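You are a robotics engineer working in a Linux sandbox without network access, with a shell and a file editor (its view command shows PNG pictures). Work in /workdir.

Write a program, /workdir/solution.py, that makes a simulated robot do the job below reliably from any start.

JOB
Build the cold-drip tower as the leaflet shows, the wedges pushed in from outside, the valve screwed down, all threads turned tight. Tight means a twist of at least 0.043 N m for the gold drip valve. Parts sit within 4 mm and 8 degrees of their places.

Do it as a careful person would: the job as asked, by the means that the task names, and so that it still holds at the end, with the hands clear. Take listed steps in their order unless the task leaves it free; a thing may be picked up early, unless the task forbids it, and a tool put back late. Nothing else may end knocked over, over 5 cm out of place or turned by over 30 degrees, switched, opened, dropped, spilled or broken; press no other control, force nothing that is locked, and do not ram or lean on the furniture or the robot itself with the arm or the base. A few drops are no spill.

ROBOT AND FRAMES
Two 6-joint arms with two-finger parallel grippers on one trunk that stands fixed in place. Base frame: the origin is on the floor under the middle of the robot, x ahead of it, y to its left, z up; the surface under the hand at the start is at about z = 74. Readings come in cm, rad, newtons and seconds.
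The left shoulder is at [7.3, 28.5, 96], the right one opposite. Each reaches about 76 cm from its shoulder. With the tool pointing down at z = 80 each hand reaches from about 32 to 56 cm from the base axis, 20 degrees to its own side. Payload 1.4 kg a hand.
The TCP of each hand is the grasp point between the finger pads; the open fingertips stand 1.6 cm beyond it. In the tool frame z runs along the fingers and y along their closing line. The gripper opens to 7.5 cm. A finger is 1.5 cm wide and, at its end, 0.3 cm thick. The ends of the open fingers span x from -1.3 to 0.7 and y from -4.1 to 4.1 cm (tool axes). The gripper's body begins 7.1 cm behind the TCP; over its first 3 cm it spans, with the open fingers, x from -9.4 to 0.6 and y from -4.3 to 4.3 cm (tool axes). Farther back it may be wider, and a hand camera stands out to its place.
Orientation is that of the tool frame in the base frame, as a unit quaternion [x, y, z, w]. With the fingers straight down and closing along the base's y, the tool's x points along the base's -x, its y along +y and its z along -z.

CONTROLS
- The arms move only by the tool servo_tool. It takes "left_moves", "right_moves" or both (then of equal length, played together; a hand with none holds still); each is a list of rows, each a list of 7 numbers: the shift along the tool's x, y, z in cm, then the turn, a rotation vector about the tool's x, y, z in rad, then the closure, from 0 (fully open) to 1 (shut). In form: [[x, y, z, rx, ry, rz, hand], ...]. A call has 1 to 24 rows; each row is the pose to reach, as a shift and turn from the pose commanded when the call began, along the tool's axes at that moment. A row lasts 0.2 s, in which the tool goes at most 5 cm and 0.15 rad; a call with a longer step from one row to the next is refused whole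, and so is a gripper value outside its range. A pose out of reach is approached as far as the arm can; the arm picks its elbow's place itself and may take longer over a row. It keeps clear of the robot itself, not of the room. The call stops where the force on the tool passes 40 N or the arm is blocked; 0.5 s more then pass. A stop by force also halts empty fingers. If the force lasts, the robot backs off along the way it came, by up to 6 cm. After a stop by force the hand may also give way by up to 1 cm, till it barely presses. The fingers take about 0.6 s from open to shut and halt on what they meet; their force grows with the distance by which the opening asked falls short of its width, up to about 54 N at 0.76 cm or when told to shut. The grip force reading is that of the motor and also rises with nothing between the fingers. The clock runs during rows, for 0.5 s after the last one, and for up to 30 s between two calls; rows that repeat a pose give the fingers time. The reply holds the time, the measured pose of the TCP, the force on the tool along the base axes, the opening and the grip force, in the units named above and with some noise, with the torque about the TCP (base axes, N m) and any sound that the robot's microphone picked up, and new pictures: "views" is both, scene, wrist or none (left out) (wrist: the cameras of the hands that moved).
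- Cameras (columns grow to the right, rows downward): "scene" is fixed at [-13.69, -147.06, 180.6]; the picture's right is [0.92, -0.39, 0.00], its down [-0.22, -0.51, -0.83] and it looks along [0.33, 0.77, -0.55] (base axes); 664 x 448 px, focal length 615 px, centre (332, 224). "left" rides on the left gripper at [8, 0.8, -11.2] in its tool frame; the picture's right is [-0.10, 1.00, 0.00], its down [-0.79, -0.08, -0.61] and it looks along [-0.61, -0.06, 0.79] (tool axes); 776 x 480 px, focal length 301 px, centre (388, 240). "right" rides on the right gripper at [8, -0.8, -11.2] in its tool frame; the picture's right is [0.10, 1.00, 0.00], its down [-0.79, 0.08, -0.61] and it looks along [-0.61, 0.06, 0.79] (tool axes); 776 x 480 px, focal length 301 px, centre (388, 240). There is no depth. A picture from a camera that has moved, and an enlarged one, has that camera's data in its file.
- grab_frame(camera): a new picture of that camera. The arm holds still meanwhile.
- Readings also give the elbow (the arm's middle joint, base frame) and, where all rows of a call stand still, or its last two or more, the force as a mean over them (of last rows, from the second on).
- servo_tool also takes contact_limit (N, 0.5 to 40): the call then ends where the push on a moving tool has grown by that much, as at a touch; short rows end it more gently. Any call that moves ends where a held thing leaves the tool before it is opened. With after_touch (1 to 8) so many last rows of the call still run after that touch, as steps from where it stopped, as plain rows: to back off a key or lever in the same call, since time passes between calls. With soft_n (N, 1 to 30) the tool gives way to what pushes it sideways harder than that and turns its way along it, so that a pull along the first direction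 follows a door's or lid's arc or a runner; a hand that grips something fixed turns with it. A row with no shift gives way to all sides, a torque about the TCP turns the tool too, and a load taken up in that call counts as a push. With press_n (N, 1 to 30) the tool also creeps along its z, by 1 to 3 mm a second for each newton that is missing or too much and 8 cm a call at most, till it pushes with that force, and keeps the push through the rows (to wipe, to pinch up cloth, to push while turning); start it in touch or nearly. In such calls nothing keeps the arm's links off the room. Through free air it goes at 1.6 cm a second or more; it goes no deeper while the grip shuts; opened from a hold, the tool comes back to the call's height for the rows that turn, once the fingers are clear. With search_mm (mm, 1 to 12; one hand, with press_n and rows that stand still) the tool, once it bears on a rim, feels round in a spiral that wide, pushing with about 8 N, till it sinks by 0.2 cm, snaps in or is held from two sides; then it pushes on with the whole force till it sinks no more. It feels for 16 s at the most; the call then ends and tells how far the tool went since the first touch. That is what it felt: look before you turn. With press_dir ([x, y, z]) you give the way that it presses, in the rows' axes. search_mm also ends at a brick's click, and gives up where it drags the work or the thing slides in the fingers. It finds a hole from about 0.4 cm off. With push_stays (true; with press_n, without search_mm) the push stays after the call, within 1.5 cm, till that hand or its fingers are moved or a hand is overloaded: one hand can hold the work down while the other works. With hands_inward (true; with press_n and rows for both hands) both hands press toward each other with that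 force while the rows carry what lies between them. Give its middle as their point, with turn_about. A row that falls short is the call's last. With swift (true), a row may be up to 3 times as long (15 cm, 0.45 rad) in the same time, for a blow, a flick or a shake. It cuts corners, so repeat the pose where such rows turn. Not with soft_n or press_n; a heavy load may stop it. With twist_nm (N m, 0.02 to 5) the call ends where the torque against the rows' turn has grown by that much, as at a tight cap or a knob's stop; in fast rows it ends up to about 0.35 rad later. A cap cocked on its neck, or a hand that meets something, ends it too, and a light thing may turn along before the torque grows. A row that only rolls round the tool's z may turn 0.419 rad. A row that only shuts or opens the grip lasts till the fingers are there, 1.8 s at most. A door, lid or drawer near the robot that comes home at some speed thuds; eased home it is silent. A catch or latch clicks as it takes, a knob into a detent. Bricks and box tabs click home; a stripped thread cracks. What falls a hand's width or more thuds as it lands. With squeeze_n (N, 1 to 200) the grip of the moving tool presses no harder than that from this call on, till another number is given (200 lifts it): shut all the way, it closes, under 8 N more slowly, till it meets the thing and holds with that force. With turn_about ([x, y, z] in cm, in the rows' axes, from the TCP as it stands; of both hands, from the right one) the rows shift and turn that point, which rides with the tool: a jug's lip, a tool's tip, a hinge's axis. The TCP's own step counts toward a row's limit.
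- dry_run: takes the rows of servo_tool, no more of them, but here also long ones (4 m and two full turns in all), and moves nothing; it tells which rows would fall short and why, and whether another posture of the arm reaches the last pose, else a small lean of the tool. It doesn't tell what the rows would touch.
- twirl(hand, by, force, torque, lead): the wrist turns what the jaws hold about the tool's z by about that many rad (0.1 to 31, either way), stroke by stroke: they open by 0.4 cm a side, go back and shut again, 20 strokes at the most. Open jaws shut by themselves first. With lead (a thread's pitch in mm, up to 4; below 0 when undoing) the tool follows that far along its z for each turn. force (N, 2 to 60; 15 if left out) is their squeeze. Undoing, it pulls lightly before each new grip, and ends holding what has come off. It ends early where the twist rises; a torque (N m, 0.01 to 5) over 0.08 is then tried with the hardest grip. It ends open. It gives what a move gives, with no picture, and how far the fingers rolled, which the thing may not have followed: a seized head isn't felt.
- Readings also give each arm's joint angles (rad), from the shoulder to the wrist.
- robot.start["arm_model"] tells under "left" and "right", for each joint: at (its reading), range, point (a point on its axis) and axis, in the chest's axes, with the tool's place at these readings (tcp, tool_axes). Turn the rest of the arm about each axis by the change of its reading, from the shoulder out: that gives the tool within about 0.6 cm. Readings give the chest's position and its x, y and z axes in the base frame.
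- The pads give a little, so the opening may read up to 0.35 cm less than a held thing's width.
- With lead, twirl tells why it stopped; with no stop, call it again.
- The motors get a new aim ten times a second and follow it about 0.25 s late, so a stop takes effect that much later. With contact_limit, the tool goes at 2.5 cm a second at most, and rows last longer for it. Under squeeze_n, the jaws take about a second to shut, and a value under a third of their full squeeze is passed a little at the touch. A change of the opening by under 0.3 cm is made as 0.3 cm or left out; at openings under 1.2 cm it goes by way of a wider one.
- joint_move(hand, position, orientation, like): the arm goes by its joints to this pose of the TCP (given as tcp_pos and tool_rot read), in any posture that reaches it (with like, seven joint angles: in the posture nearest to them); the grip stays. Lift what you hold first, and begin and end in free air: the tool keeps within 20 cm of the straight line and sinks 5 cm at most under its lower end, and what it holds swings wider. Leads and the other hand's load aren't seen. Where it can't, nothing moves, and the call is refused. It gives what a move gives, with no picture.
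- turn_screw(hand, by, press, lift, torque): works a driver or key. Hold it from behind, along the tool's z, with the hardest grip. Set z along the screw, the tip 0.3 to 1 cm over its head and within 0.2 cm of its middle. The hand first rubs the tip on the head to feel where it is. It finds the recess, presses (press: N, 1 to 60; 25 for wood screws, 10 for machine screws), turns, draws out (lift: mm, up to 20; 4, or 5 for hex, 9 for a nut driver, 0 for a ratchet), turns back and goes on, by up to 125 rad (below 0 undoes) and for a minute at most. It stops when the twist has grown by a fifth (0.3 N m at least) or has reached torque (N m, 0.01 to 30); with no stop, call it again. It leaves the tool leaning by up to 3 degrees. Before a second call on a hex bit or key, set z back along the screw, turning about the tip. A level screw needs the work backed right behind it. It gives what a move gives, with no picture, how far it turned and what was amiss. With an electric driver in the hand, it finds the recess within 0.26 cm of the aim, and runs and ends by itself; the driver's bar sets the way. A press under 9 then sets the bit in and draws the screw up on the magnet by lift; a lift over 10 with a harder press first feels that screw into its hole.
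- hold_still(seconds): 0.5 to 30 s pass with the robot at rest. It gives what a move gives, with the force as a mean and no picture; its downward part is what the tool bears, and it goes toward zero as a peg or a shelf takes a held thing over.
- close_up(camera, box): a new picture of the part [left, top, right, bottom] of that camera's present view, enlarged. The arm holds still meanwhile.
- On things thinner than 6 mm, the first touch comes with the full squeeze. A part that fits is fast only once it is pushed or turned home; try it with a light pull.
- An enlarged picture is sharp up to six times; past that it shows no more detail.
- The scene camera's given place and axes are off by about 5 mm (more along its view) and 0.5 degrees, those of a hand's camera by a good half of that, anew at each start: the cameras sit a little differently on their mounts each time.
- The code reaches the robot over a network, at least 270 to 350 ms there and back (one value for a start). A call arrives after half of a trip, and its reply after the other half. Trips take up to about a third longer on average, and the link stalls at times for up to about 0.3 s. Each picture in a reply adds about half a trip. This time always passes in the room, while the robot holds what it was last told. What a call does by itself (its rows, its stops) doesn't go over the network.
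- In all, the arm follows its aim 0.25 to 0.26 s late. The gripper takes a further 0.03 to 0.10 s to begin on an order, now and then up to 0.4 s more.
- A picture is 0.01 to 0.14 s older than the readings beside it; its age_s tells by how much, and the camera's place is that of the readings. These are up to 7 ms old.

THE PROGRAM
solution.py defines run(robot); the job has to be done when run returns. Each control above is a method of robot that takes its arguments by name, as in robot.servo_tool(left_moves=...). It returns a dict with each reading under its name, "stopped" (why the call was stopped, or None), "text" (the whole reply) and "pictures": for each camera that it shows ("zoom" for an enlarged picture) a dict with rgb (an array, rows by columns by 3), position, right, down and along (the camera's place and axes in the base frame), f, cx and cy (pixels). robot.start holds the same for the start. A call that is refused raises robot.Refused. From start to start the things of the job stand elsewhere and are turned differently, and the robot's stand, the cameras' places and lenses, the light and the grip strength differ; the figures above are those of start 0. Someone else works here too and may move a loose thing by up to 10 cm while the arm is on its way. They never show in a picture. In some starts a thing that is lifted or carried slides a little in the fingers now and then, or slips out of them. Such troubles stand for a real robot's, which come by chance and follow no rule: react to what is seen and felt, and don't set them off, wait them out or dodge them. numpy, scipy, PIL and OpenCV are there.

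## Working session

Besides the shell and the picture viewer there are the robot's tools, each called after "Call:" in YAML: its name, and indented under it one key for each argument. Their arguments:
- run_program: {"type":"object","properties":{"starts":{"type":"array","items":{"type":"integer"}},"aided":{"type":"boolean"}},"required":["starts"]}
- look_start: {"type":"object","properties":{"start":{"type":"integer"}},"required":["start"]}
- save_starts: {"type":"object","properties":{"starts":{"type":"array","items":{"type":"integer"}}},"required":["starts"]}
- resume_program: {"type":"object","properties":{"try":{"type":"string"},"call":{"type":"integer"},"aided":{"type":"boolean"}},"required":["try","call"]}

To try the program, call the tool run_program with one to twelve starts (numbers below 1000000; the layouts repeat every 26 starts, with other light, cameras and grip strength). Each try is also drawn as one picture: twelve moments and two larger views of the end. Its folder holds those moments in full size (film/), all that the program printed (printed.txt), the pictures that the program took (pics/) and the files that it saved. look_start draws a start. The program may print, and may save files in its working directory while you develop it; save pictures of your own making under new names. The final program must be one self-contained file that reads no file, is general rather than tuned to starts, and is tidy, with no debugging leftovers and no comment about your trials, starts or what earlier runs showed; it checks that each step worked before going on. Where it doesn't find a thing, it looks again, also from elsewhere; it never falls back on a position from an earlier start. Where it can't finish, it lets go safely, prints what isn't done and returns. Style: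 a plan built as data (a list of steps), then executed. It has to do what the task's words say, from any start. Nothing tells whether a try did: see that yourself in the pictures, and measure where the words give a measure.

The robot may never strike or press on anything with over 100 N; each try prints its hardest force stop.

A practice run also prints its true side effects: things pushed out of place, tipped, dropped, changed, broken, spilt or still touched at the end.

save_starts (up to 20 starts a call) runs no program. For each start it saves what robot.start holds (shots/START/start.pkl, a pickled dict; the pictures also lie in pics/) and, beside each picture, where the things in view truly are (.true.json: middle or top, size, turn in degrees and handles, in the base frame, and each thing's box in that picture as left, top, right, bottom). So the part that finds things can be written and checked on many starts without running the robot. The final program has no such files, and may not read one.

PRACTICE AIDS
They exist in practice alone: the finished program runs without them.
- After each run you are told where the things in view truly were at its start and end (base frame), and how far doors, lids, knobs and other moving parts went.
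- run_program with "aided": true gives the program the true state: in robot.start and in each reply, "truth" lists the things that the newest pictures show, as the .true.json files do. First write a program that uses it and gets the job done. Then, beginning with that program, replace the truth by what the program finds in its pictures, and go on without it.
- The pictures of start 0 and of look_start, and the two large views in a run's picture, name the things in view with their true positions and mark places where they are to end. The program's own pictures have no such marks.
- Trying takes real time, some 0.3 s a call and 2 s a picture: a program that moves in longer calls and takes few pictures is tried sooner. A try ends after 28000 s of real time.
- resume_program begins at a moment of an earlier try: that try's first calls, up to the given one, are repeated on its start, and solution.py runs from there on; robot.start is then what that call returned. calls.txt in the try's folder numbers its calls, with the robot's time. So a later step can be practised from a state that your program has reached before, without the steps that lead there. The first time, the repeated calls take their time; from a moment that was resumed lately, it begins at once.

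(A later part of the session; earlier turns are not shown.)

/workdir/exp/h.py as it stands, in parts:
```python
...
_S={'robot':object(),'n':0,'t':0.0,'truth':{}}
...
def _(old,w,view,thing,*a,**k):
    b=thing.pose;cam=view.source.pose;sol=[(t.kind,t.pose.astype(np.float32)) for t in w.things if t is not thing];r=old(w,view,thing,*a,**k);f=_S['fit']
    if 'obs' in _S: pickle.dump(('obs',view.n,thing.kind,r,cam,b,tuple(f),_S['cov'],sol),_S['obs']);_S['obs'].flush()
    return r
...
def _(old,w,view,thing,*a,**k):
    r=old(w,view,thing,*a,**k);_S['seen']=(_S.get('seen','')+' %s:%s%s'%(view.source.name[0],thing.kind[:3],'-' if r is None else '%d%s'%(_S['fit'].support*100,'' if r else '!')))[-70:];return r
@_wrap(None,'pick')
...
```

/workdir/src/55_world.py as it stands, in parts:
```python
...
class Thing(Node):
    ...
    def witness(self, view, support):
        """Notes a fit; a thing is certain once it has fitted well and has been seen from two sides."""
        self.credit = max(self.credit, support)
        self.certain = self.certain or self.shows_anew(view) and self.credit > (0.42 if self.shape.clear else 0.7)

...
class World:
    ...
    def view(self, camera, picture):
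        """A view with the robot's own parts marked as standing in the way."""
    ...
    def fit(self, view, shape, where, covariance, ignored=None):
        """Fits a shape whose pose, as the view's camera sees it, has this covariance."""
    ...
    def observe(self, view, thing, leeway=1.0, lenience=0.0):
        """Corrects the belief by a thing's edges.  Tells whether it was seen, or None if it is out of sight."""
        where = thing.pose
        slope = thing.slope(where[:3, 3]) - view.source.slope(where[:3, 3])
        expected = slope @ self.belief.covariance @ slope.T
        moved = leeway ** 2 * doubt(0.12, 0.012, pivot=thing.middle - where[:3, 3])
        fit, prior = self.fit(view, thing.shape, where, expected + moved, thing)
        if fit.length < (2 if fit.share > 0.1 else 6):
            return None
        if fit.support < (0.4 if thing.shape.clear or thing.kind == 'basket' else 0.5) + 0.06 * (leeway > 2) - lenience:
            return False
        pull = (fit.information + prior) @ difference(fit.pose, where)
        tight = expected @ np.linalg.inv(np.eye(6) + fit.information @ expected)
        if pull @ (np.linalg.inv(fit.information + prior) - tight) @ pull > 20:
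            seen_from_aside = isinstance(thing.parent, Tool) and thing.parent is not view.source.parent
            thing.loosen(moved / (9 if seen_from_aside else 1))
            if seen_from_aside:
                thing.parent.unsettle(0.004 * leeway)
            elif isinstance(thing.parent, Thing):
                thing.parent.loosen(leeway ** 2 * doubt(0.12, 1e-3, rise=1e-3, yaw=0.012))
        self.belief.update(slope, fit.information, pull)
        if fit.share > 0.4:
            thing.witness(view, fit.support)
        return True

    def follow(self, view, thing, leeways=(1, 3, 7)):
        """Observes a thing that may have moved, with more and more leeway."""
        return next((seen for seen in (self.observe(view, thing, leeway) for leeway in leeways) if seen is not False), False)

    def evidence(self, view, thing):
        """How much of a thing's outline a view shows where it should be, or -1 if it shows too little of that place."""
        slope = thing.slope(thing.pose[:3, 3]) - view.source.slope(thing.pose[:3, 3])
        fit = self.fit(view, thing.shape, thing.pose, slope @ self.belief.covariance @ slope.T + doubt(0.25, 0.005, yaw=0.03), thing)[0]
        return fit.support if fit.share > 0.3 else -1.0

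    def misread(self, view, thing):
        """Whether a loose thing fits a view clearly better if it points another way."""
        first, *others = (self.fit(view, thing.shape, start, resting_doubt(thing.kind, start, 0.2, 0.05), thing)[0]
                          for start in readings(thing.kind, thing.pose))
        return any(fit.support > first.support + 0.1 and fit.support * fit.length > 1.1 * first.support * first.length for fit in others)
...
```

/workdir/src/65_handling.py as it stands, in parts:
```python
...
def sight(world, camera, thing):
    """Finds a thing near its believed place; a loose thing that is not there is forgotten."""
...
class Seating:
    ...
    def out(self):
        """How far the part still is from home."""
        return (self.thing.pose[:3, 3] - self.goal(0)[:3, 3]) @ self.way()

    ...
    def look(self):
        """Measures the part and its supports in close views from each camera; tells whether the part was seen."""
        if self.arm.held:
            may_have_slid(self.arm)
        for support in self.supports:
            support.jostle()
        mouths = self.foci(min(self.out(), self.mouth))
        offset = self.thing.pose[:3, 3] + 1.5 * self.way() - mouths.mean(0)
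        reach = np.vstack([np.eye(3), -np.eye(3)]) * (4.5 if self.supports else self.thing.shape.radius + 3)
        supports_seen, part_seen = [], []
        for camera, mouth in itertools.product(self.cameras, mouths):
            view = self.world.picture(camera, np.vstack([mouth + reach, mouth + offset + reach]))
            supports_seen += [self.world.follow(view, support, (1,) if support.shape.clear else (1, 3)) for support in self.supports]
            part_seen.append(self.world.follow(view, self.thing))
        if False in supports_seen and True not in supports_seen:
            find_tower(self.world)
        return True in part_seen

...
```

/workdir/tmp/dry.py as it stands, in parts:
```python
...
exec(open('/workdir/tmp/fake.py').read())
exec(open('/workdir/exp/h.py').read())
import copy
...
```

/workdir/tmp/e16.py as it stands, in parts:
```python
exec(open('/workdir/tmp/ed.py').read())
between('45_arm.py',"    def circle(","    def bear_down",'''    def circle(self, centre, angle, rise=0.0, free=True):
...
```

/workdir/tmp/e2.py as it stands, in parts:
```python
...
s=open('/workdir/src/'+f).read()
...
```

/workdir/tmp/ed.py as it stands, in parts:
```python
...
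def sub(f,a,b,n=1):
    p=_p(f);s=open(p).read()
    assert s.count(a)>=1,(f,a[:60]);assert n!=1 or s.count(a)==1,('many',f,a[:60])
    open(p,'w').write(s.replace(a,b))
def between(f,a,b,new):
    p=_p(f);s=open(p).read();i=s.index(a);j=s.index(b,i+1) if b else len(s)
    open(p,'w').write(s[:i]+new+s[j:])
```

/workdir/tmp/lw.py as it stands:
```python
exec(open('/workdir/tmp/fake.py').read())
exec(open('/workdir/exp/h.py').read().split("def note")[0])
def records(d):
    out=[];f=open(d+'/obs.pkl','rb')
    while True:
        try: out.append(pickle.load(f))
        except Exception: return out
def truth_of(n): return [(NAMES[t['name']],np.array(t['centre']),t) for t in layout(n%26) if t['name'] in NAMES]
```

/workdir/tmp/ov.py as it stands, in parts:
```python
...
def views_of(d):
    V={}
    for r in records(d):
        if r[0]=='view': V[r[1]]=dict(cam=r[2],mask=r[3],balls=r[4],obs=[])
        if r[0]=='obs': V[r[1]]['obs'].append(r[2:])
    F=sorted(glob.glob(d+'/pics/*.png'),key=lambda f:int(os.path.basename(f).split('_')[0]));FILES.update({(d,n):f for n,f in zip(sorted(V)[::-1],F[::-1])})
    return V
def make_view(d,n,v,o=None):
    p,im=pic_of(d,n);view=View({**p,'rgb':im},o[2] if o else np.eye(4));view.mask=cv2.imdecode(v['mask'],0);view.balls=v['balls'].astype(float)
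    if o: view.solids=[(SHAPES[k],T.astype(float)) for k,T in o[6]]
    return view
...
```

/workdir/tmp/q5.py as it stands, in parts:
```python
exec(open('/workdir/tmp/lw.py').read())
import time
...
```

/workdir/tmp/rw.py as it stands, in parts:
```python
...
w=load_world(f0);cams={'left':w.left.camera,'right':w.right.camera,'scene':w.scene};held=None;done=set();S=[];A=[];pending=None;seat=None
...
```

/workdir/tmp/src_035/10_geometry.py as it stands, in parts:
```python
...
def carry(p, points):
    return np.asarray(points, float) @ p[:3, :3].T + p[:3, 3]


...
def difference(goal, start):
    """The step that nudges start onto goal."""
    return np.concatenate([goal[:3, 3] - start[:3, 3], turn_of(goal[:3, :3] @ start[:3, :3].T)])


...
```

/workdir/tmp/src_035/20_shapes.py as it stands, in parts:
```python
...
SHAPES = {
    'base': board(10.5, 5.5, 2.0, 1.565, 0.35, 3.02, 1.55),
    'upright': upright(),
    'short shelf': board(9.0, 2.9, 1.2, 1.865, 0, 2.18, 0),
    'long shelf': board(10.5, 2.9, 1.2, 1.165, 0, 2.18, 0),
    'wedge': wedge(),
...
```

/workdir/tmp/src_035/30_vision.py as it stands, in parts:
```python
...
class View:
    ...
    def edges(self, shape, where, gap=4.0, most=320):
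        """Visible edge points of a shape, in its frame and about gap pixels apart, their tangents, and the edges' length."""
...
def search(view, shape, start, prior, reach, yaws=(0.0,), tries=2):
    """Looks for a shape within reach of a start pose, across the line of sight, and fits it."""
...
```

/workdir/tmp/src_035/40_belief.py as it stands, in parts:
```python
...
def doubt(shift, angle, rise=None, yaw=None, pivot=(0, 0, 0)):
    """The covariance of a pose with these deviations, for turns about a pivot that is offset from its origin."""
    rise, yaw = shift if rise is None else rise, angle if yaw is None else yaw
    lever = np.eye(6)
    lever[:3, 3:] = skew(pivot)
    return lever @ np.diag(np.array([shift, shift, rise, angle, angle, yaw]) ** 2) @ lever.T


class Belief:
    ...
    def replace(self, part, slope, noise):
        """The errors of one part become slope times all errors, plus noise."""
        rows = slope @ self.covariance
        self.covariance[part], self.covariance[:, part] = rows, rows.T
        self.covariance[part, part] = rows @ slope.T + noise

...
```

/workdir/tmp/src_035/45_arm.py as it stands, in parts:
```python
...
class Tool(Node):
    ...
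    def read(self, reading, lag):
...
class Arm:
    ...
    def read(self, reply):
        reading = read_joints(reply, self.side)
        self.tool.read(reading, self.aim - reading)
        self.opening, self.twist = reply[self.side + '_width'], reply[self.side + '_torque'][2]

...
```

View /workdir/tmp/v.png

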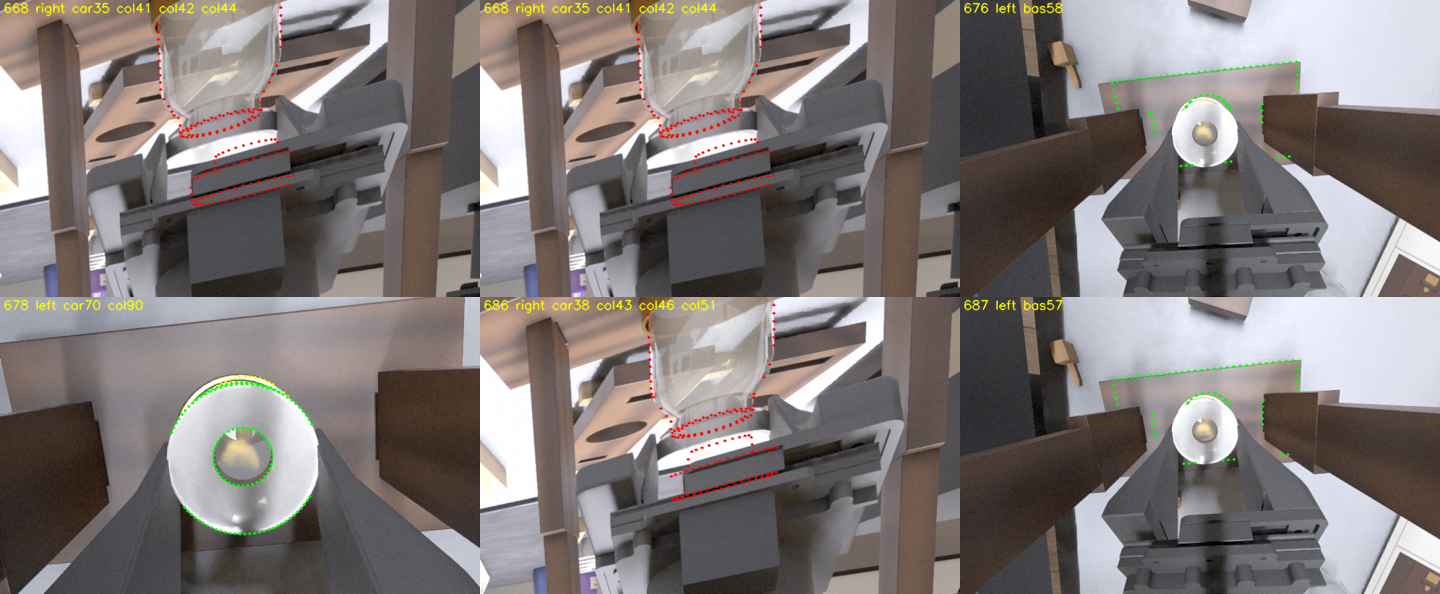

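```bash
cd /workdir && cat > tmp/q17.py <<'E'
exec(open('/workdir/tmp/lw.py').read())
import glob
from collections import Counter
rows=[]
for d in sorted(glob.glob('runs/03[25]_start*')):
    R=records(d);cam={r[1]:r[2] for r in R if r[0]=='view'};O=[r for r in R if r[0]=='obs'];seq=[]
    for r in O:
        if seq and not(seq[-1][1]==r[1] and seq[-1][2]==r[2] and seq[-1][3] is False and np.allclose(seq[-1][5],r[5])): seq=[]
        seq.append(r)
        if r[3] is True and len(seq)>1:
            e=difference(r[6][0],r[5]);m=carry(r[6][0],SHAPES[r[2]].middle)-carry(r[5],SHAPES[r[2]].middle)
            rows.append((d[5:].replace('_start','/'),r[1],cam[r[1]][0],r[2][:5],[int(100*s[6][2]) for s in seq],round(np.linalg.norm(m)*10),round(np.linalg.norm(e[3:5])*1000),round(r[5][2,3]-74)))
print(len(rows))
near=[r for r in rows if r[4][-1]<max(r[4][:-1])+18]
print(len(near),Counter(r[3] for r in near));print(Counter(r[3] for r in rows))
for r in rows:
    if r[5]>=6 or r[6]>80: print(*r,'*' if r in near else '',end=' | ')
E
python3 tmp/q17.py | cut -c1-6000; grep -n "observe" src/*.py tmp/rp.py tmp/rw.py tmp/dry.py | cut -c1-140
```

```text
66
9 Counter({'uprig': 3, 'brewi': 3, 'lid': 1, 'valve': 1, 'colla': 1})
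Counter({'uprig': 25, 'long ': 7, 'brewi': 6, 'colla': 6, 'caraf': 5, 'lid': 4, 'wedge': 3, 'baske': 2, 'dish': 2, 'blue ': 2, 'short': 2, 'base': 1, 'valve': 1})
032/10 696 r uprig [45, 58] 6 57 1 * | 032/10 699 l uprig [31, 75] 6 45 1  | 032/15 811 l uprig [22, 92] 8 59 0  | 032/15 814 l uprig [20, 93] 6 44 1  | 032/15 817 l long  [34, 75] 14 24 21  | 032/7 311 r caraf [38, 68] 7 11 2  | 035/10 243 r base [23, 95] 6 25 3  | 035/10 467 l caraf [15, 47] 10 18 4  | 035/10 473 l caraf [37, 44, 84] 7 103 3  | 035/11 109 r lid [15, 47, 87] 51 7 0  | 035/11 632 r brewi [19, 62] 7 7 0  | 035/17 1132 l long  [43, 76] 9 1 21  | 035/8 642 r short [19, 88] 7 25 27  | 035/8 1201 r long  [48, 93] 9 4 25  | 035/8 1337 r uprig [40, 72] 6 20 0  | 035/8 1421 r long  [24, 86] 9 10 21  | 035/8 1443 l uprig [5, 79] 6 40 0  | 035/8 1446 l wedge [38, 67] 6 11 22  | 035/8 1459 l uprig [5, 76] 6 29 0  | 035/8 1459 l wedge [20, 63] 9 6 22  | 035/8 1559 l lid [19, 61] 9 23 30  | 035/9 661 r colla [49, 53, 64] 7 137 7 * | 035/9 664 r colla [16, 37, 80] 28 36 8  | 035/9 720 r colla [13, 58] 6 23 9  | 035/9 817 r colla [20, 58] 9 67 9  | 035/9 853 r colla [20, 62] 3 115 8  | 035/9 890 r colla [27, 51, 77] 3 131 10  | 035/9 1353 l uprig [25, 100] 8 5 0  | 
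src/55_world.py:147:    def observe(self, view, thing, leeway=1.0, lenience=0.0):
src/55_world.py:174:        return next((seen for seen in (self.observe(view, thing, leeway) for leeway in leeways) if seen is not False), F
src/55_world.py:195:        seen = [self.observe(view, thing) for thing in sorted(filter(shown, plain), key=shown, reverse=True)[:most]]
src/65_handling.py:257:    def call_observer(self, observer, entry, postures):
src/65_handling.py:259:        if watch_from_aside(observer, self.foci(self.mouth), self.thing, entry, self.supports, postures):
src/65_handling.py:260:            take_bearings(observer, [self.thing])
src/65_handling.py:261:            self.cameras += [observer.camera] * (observer.camera not in self.cameras)
src/65_handling.py:281:            self.call_observer(world.other(arm), self.goal(self.mouth + 0.3), postures)
src/65_handling.py:341:            self.call_observer(arm, self.thing.pose, self.world.other(arm).joints[None])
src/80_fasteners.py:47:        if not all([world.observe(view, lid, lenience=0.15) or world.follow(view, lid), world.follow(view, valve)]):
tmp/rw.py:47:        done.add((r[1],id(t)));b=t.pose;ok=w.observe(view,t);f=w.last
```

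```bash
cd /workdir && python3 - <<'E'
exec(open('/workdir/tmp/ed.py').read())
sub('55_world.py','''    def observe(self, view, thing, leeway=1.0, lenience=0.0):
        """Corrects the belief by a thing's edges.  Tells whether it was seen, or None if it is out of sight."""''','''    def observe(self, view, thing, leeway, least):
        """Corrects the belief by a thing's edges if they have the least support; tells that support, or None if it is out of sight."""''')
sub('55_world.py','''        if fit.support < (0.4 if thing.shape.clear or thing.kind == 'basket' else 0.5) + 0.06 * (leeway > 2) - lenience:
            return False
''','''        if fit.support < least:
            return fit.support
''')
between('55_world.py','''            thing.witness(view, fit.support)
''','    def evidence','''            thing.witness(view, fit.support)
        return fit.support

    def follow(self, view, thing, leeways=(1, 3, 7), lenience=0.0):
        """Observes a thing with more and more leeway for its having moved; a fit farther off has to be clearly better.

        Tells whether it was seen, or None if it is out of sight."""
        least = 0.4 if thing.shape.clear or thing.kind == 'basket' else 0.5
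        needed = least - lenience
        for leeway in leeways:
            support = self.observe(view, thing, leeway, needed)
            if support is None or support >= needed:
                return None if support is None else True
            needed = max(needed, least + 0.06, support + 0.16)
        return False

''')
sub('55_world.py',"seen = [self.observe(view, thing) for","seen = [self.follow(view, thing, (1,)) for")
sub('80_fasteners.py',"world.observe(view, lid, lenience=0.15) or world.follow(view, lid)","world.follow(view, lid, lenience=0.15)")
sub('65_handling.py',"            part_seen.append(self.world.follow(view, self.thing))","            steadied = self.arm.held and camera is not self.arm.camera and part_seen[0]\n            part_seen.append(self.world.follow(view, self.thing, (1, 3) if steadied else (1, 3, 7)))")
sub('exp/h.py',"r=old(w,view,thing,*a,**k);f=_S['fit']\n    if 'obs' in _S: pickle.dump(('obs',view.n,thing.kind,r,","r=old(w,view,thing,*a,**k);f=_S['fit']\n    if 'obs' in _S: pickle.dump(('obs',view.n,thing.kind,None if r is None else bool(r>=a[1]),")
sub('exp/h.py',"'' if r else '!'","'' if r>=a[1] else '!'")
sub('tmp/rw.py',"ok=w.observe(view,t)","ok=w.follow(view,t,(1,))")
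E
grep -n "check\|PLACE" runs/035_start8/log.txt | cut -c1-110 | awk 'NR%1==0' | tail -32;  python3 tmp/ov.py 035_start8 1054 1055 1056 1057
```

```text
107: 450  651.4 PLACE dish
112: 477  693.2   check [1.4 0.2 0.2 0.4 1.1 1.7] bas60 r:dis100 l:bas97 l:dis80
120: 493  720.6 PLACE carafe
126: 519  756.2   check [ 0.6 -0.1 -0.1  4.5  0.9 -0.8] :dis97 r:car91 l:dis60 l:car90
134: 537  790.6 PLACE collar
143: 575  843.2   check [-0.4 -0.2  0.1 -5.  -0.5 18.2] :car- r:col100 l:car70 l:col76
152: 592  873.1 PLACE the table
157: 610  905.3   check [ 0.7  1.2 -0.5  2.3  1.9  3.2]  l:sho98
165: 628  938.1 PLACE short shelf
186: 755 1069.3   check [-0.1  0.3 -2.2  4.3  8.9  0.8] r:sho96 r:upr- r:upr87 r:sho97
194: 774 1110.0 PLACE brewing glass
200: 801 1148.7   check [ 0.7  0.4 -0.6  5.8  3.  -1.5] :sho94 r:bre81 l:sho87 l:bre61
213: 828 1192.6 PLACE basket
226: 877 1255.0   check [ -0.5   0.3  -0.1 -14.1   4.1  -8.9] r:bre- r:bas74 l:bre46 l:bas60
234: 894 1284.9 PLACE spreader
240: 923 1332.2   check [ -0.1   0.    0.1   4.5   4.9 -18.3] :bas64 r:spr91 l:bas59 l:spr90
248: 939 1362.8 PLACE long shelf
288:1174 1606.3 PLACE long shelf
310:1312 1733.3   check [-0.1 -0.3  1.7  3.7  0.3 -1. ] r:lon95 r:upr- r:upr90 r:lon95
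318:1330 1774.2 PLACE first wedge
327:1367 1824.4   check [ 9.3  4.2  1.  10.6 -2.5 -1.4] :wed80 l:lon91 l:upr86 l:wed83
334:1390 1868.0   check [  0.2   0.5   0.6   6.1   3.  -11.7]  l:lon92 l:upr82 l:wed83
342:1406 1898.9 PLACE second wedge
356:1459 1977.3   check [ -7.2  -8.5   1.  -23.8   2.7  20.4] upr5! l:upr76 l:wed20! l:wed63
363:1479 2017.3   check [ 0.2 -3.7 -2.3  0.1 14.3 28.5]  l:lon80 l:upr81 l:wed81
373:1497 2047.5 PLACE blue glass
381:1531 2100.7   check [-0.2 -0.1 -0.4 -3.  15.8  2.7] :lon86 r:blu71 l:lon80 l:blu43
389:1549 2134.3 PLACE lid
395:1575 2172.3   check [-0.8 -0.   0.4  0.9  0.4 18. ] :blu62 r:lid69 l:blu67 l:lid80
404:1596 2214.1 PLACE valve
413:1632 2265.6   check [ 0.1  0.  -2.5 -0.4  4.1 -1.9] lid93 r:val100 l:lid74 l:val89
467:1797 2607.0   check [ 0.2 -0.5  0.6 37.4 15.  20.9]  l:lon94 l:upr96 l:wed94
```

View /workdir/tmp/v.png

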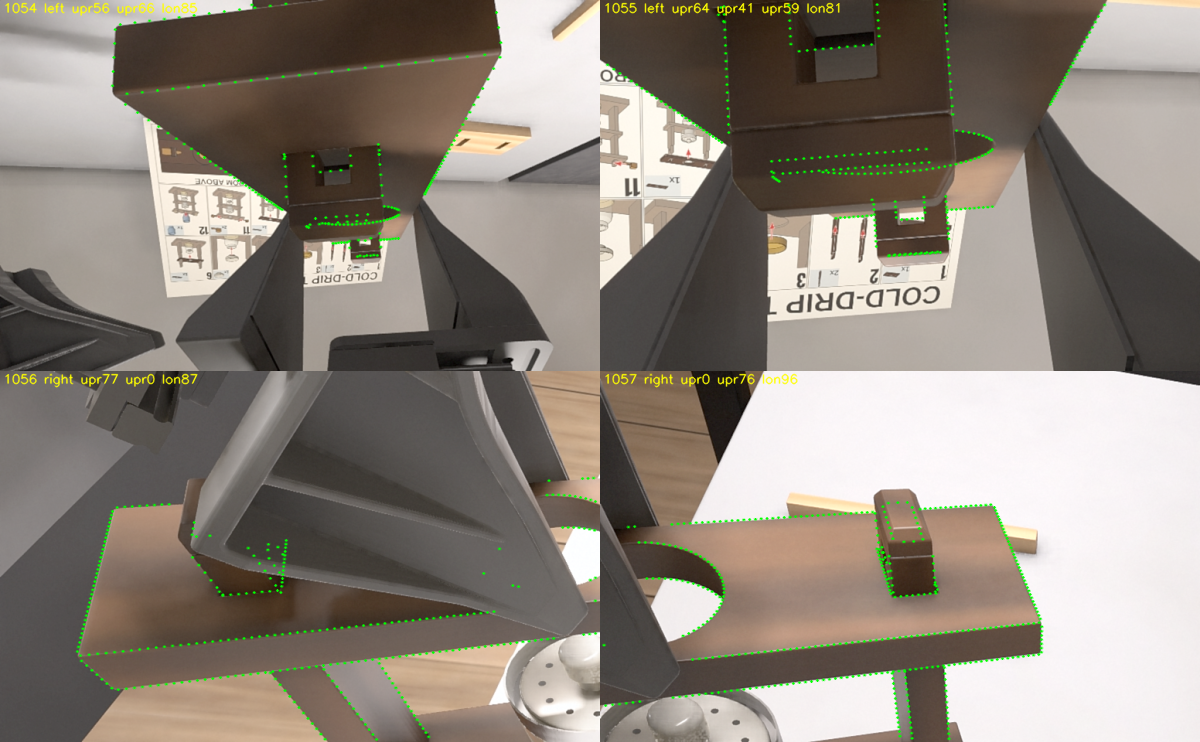

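```bash
cd /workdir && sed -n '/^def fit_pose/,$p' src/30_vision.py; cat > tmp/q18.py <<'E'
exec(open('/workdir/tmp/ov.py').read().split("if __name__")[0])
import time
d=glob.glob('/workdir/runs/*'+sys.argv[1])[0];V=views_of(d);out=[];t0=time.time();cnt=0
for n in sorted(V):
    if not int(sys.argv[2])<=n<=int(sys.argv[3]): continue
    for o in V[n]['obs']:
        if o[1] is True and o[4][2]<0.86 and (len(sys.argv)<5 or o[0] in sys.argv[4:]) and o[5][0,0]<0.2**2:
            view=make_view(d,n,V[n],o);sh=SHAPES[o[0]];where=o[3];cov=o[5]+8*doubt(0.12,0.012,pivot=carry(where,sh.middle)-where[:3,3])
            f=search(view,sh,where,np.linalg.inv(cov),1.2);cnt+=1
            if f.support>o[4][2]+0.06:
                c=carry(where,sh.middle);dd=carry(f.pose,sh.middle)-carry(o[4][0],sh.middle)
                out.append('%d%s %s %d>%d %s'%(n,V[n]['cam'][0],o[0][:4],o[4][2]*100,f.support*100,(dd*10).round().astype(int).tolist()))
print(cnt,'%.0fs'%(time.time()-t0),' | '.join(out))
E
python3 tmp/q18.py 035_start8 939 1320 upright | cut -c1-2500
```

```text
def fit_pose(view, shape, start, prior, slack=0.3, centre=None):
    """Fits a shape to a view from a start that is within slack of the truth.

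    prior is the information about the pose, which holds around centre (the start if left out)."""
    where, centre, prior = start, start if centre is None else centre, block_diag(prior, np.eye(3))
    pixels_per_cm = view.focal / np.linalg.norm(carry(start, shape.middle) - view.camera[:3, 3])
    spread = max(slack * pixels_per_cm, 2.0)
    for spread in np.geomspace(spread, 1.3, 3 + int(2 * np.log2(spread / 1.3))):
        scale = 2 ** int(np.clip(np.log2(spread / 2.5), 0, 3))
        points, tangents, length = view.edges(shape, where, gap=max(4.0, 2.0 * scale))
        if len(points) < 10:
            return Fit(start, np.zeros((6, 6)), 0.0, 0.0, 0.0)
        pixels, normal, slope = view.normals(shape, where, points, tangents)
        offset, strength = nearest_edges(view.steps(pixels, normal, int(2 * spread / scale) + 1, scale), spread / scale)
        offset, step = offset * scale, np.zeros(9)
        trust = np.minimum(strength / 3, 1) * min(1.0, 25 / len(points)) / ((0.35 * spread) ** 2 + (0.025 * pixels_per_cm) ** 2)
        spots, apart = pixels + normal * offset[:, None], length / len(points)
        trust *= ~rivals(spots, normal, points, tangents, apart * pixels_per_cm, 1.2 * scale)
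        away = np.pad(difference(centre, where), (0, 3))
        for width in (1.5, 0.8, 0.5, 0.5):
            weight = trust / (1 + ((offset - slope @ step) / (width * spread)) ** 2) ** 2
            information = slope.T @ (slope * weight[:, None])
            step = np.linalg.solve(information + prior, slope.T @ (weight * offset) + prior @ away)
        where = nudged(where, step[:6])
    found = (np.abs(offset - slope @ step) < max(1.0, 0.035 * pixels_per_cm)) & (strength > max(1.0, 3 * view.grain))
    spots = np.where(found[:, None], spots, pixels)
    weight = 1 / (cdist(spots, spots) <= 0.55 * apart * pixels_per_cm).sum(1)
    share = (len(points) >= 20) * length / view.whole_length(shape, where)
    return Fit(where, size_aside(information), weight @ found / weight.sum(), weight.sum() * apart, share)


def edge_maps(view, scale):
    """For eight directions of an edge's normal, how strong such an edge is at or near each pixel."""
    key = 'edges', scale
    if key not in view.levels:
        image = view.level(scale)
        gx, gy = cv2.Sobel(image, cv2.CV_32F, 1, 0) / 8, cv2.Sobel(image, cv2.CV_32F, 0, 1) / 8
        xx, xy, yy = (cv2.GaussianBlur(cv2.transform(p, np.full((1, 3), 1 / 3)), (0, 0), 0.7) for p in (gx * gx, gx * gy, gy * gy))
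        maps = []
        for a in np.arange(8) * np.pi / 8:
            contrast = np.sqrt(np.maximum((xx - yy) * np.float32(np.cos(2 * a)) + xy * np.float32(2 * np.sin(2 * a)) - 0.7 * (xx + yy), 0) / 0.3)
            maps.append(cv2.GaussianBlur(contrast / (contrast + 2), (0, 0), 0.8))
        view.levels[key] = (np.array(maps) * 255).astype(np.uint8)
    return view.levels[key]


def match(view, shape, where, shifts, scale):
    """How well the shape's edges meet the picture's, for each shift of its pose."""
    points, tangents, _ = view.edges(shape, where, gap=3.0 * scale, most=90)
    if len(points) < 10:
        return np.zeros(len(shifts))
    normal = view.normals(shape, where, points, tangents)[1]
    bins = np.round(np.arctan2(normal[:, 1], normal[:, 0]) * 8 / np.pi).astype(int) % 8
    maps = edge_maps(view, scale)
    index = view.project(carry(where, points)[None] + shifts[:, None])[0] / scale + 0.5
    columns, rows = (np.clip(index[..., i], 0, maps.shape[2 - i] - 1).astype(int) for i in (0, 1))
    inside = (index > 0).all(2) & (index < maps.shape[:0:-1]).all(2)
    return np.where(inside, maps[bins, rows, columns], 50).mean(1) / 255


def search(view, shape, start, prior, reach, yaws=(0.0,), tries=2):
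    """Looks for a shape within reach of a start pose, across the line of sight, and fits it."""
    ray = carry(start, shape.middle) - view.camera[:3, 3]
    pixel = np.linalg.norm(ray) / view.focal
    scale = 2 ** int(np.clip(np.log2(reach / pixel / 7), 0, np.clip(np.log2(shape.radius / pixel / 12), 0, 3)))
    sideways = unit(cross(ray, Z) + 1e-3 * X)
    onward = cross(Z, sideways) / max(abs(unit(ray)[2]), 0.4) if abs(unit(ray)[2]) > 0.3 else unit(cross(sideways, ray))
    grid = np.arange(-int(reach / pixel / scale), int(reach / pixel / scale) + 1, max(1, int(reach / pixel / scale / 14))) * pixel * scale
    shifts = (grid[:, None, None] * sideways + grid[None, :, None] * onward).reshape(-1, 3)
    starts = [about(carry(start, shape.middle), Z * yaw) @ start for yaw in yaws]
    scores = np.array([match(view, shape, s, shifts, scale) for s in starts])
    fits = []
    for _ in range(tries):
        i, j = np.unravel_index(scores.argmax(), scores.shape)
        fits.append(fit_pose(view, shape, shifted(starts[i], shifts[j]), prior, 2.0 * pixel * scale, start))
        scores[max(i - 1, 0):i + 2, np.linalg.norm(shifts - shifts[j], axis=1) < 3 * pixel * scale] = 0
    return max(fits, key=lambda f: f.support)
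22 2s 956r upri 71>89 [-1, 1, 2] | 1017r upri 74>90 [0, 1, 3] | 1022r upri 77>93 [0, 1, 3] | 1024l upri 60>67 [1, 1, 3] | 1027r upri 76>94 [0, 1, 3] | 1042r upri 68>93 [0, 3, 4] | 1047r upri 75>94 [0, 1, 3] | 1049l upri 53>85 [1, 1, 2] | 1054l upri 66>89 [1, 1, 2] | 1057r upri 76>93 [0, 1, 3] | 1182r upri 73>84 [-2, 2, 4] | 1185r upri 69>88 [-2, 2, 4] | 1186r upri 68>90 [-1, 2, 5]
```

```bash
cd /workdir && wc -l src/*.py && cat tmp/q18.py
```

```text
   112 src/10_geometry.py
    54 src/15_kinematics.py
   211 src/20_shapes.py
   213 src/30_vision.py
   130 src/35_finding.py
   107 src/40_belief.py
   288 src/45_arm.py
   140 src/50_planning.py
   170 src/52_grasps.py
   308 src/55_world.py
   107 src/60_hands.py
   381 src/65_handling.py
    88 src/70_site.py
    97 src/72_dragging.py
   136 src/75_jobs.py
    77 src/80_fasteners.py
    64 src/90_plan.py
  2683 total
exec(open('/workdir/tmp/ov.py').read().split("if __name__")[0])
import time
d=glob.glob('/workdir/runs/*'+sys.argv[1])[0];V=views_of(d);out=[];t0=time.time();cnt=0
for n in sorted(V):
    if not int(sys.argv[2])<=n<=int(sys.argv[3]): continue
    for o in V[n]['obs']:
        if o[1] is True and o[4][2]<0.86 and (len(sys.argv)<5 or o[0] in sys.argv[4:]) and o[5][0,0]<0.2**2:
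            view=make_view(d,n,V[n],o);sh=SHAPES[o[0]];where=o[3];cov=o[5]+8*doubt(0.12,0.012,pivot=carry(where,sh.middle)-where[:3,3])
            f=search(view,sh,where,np.linalg.inv(cov),1.2);cnt+=1
            if f.support>o[4][2]+0.06:
                c=carry(where,sh.middle);dd=carry(f.pose,sh.middle)-carry(o[4][0],sh.middle)
                out.append('%d%s %s %d>%d %s'%(n,V[n]['cam'][0],o[0][:4],o[4][2]*100,f.support*100,(dd*10).round().astype(int).tolist()))
print(cnt,'%.0fs'%(time.time()-t0),' | '.join(out))
```

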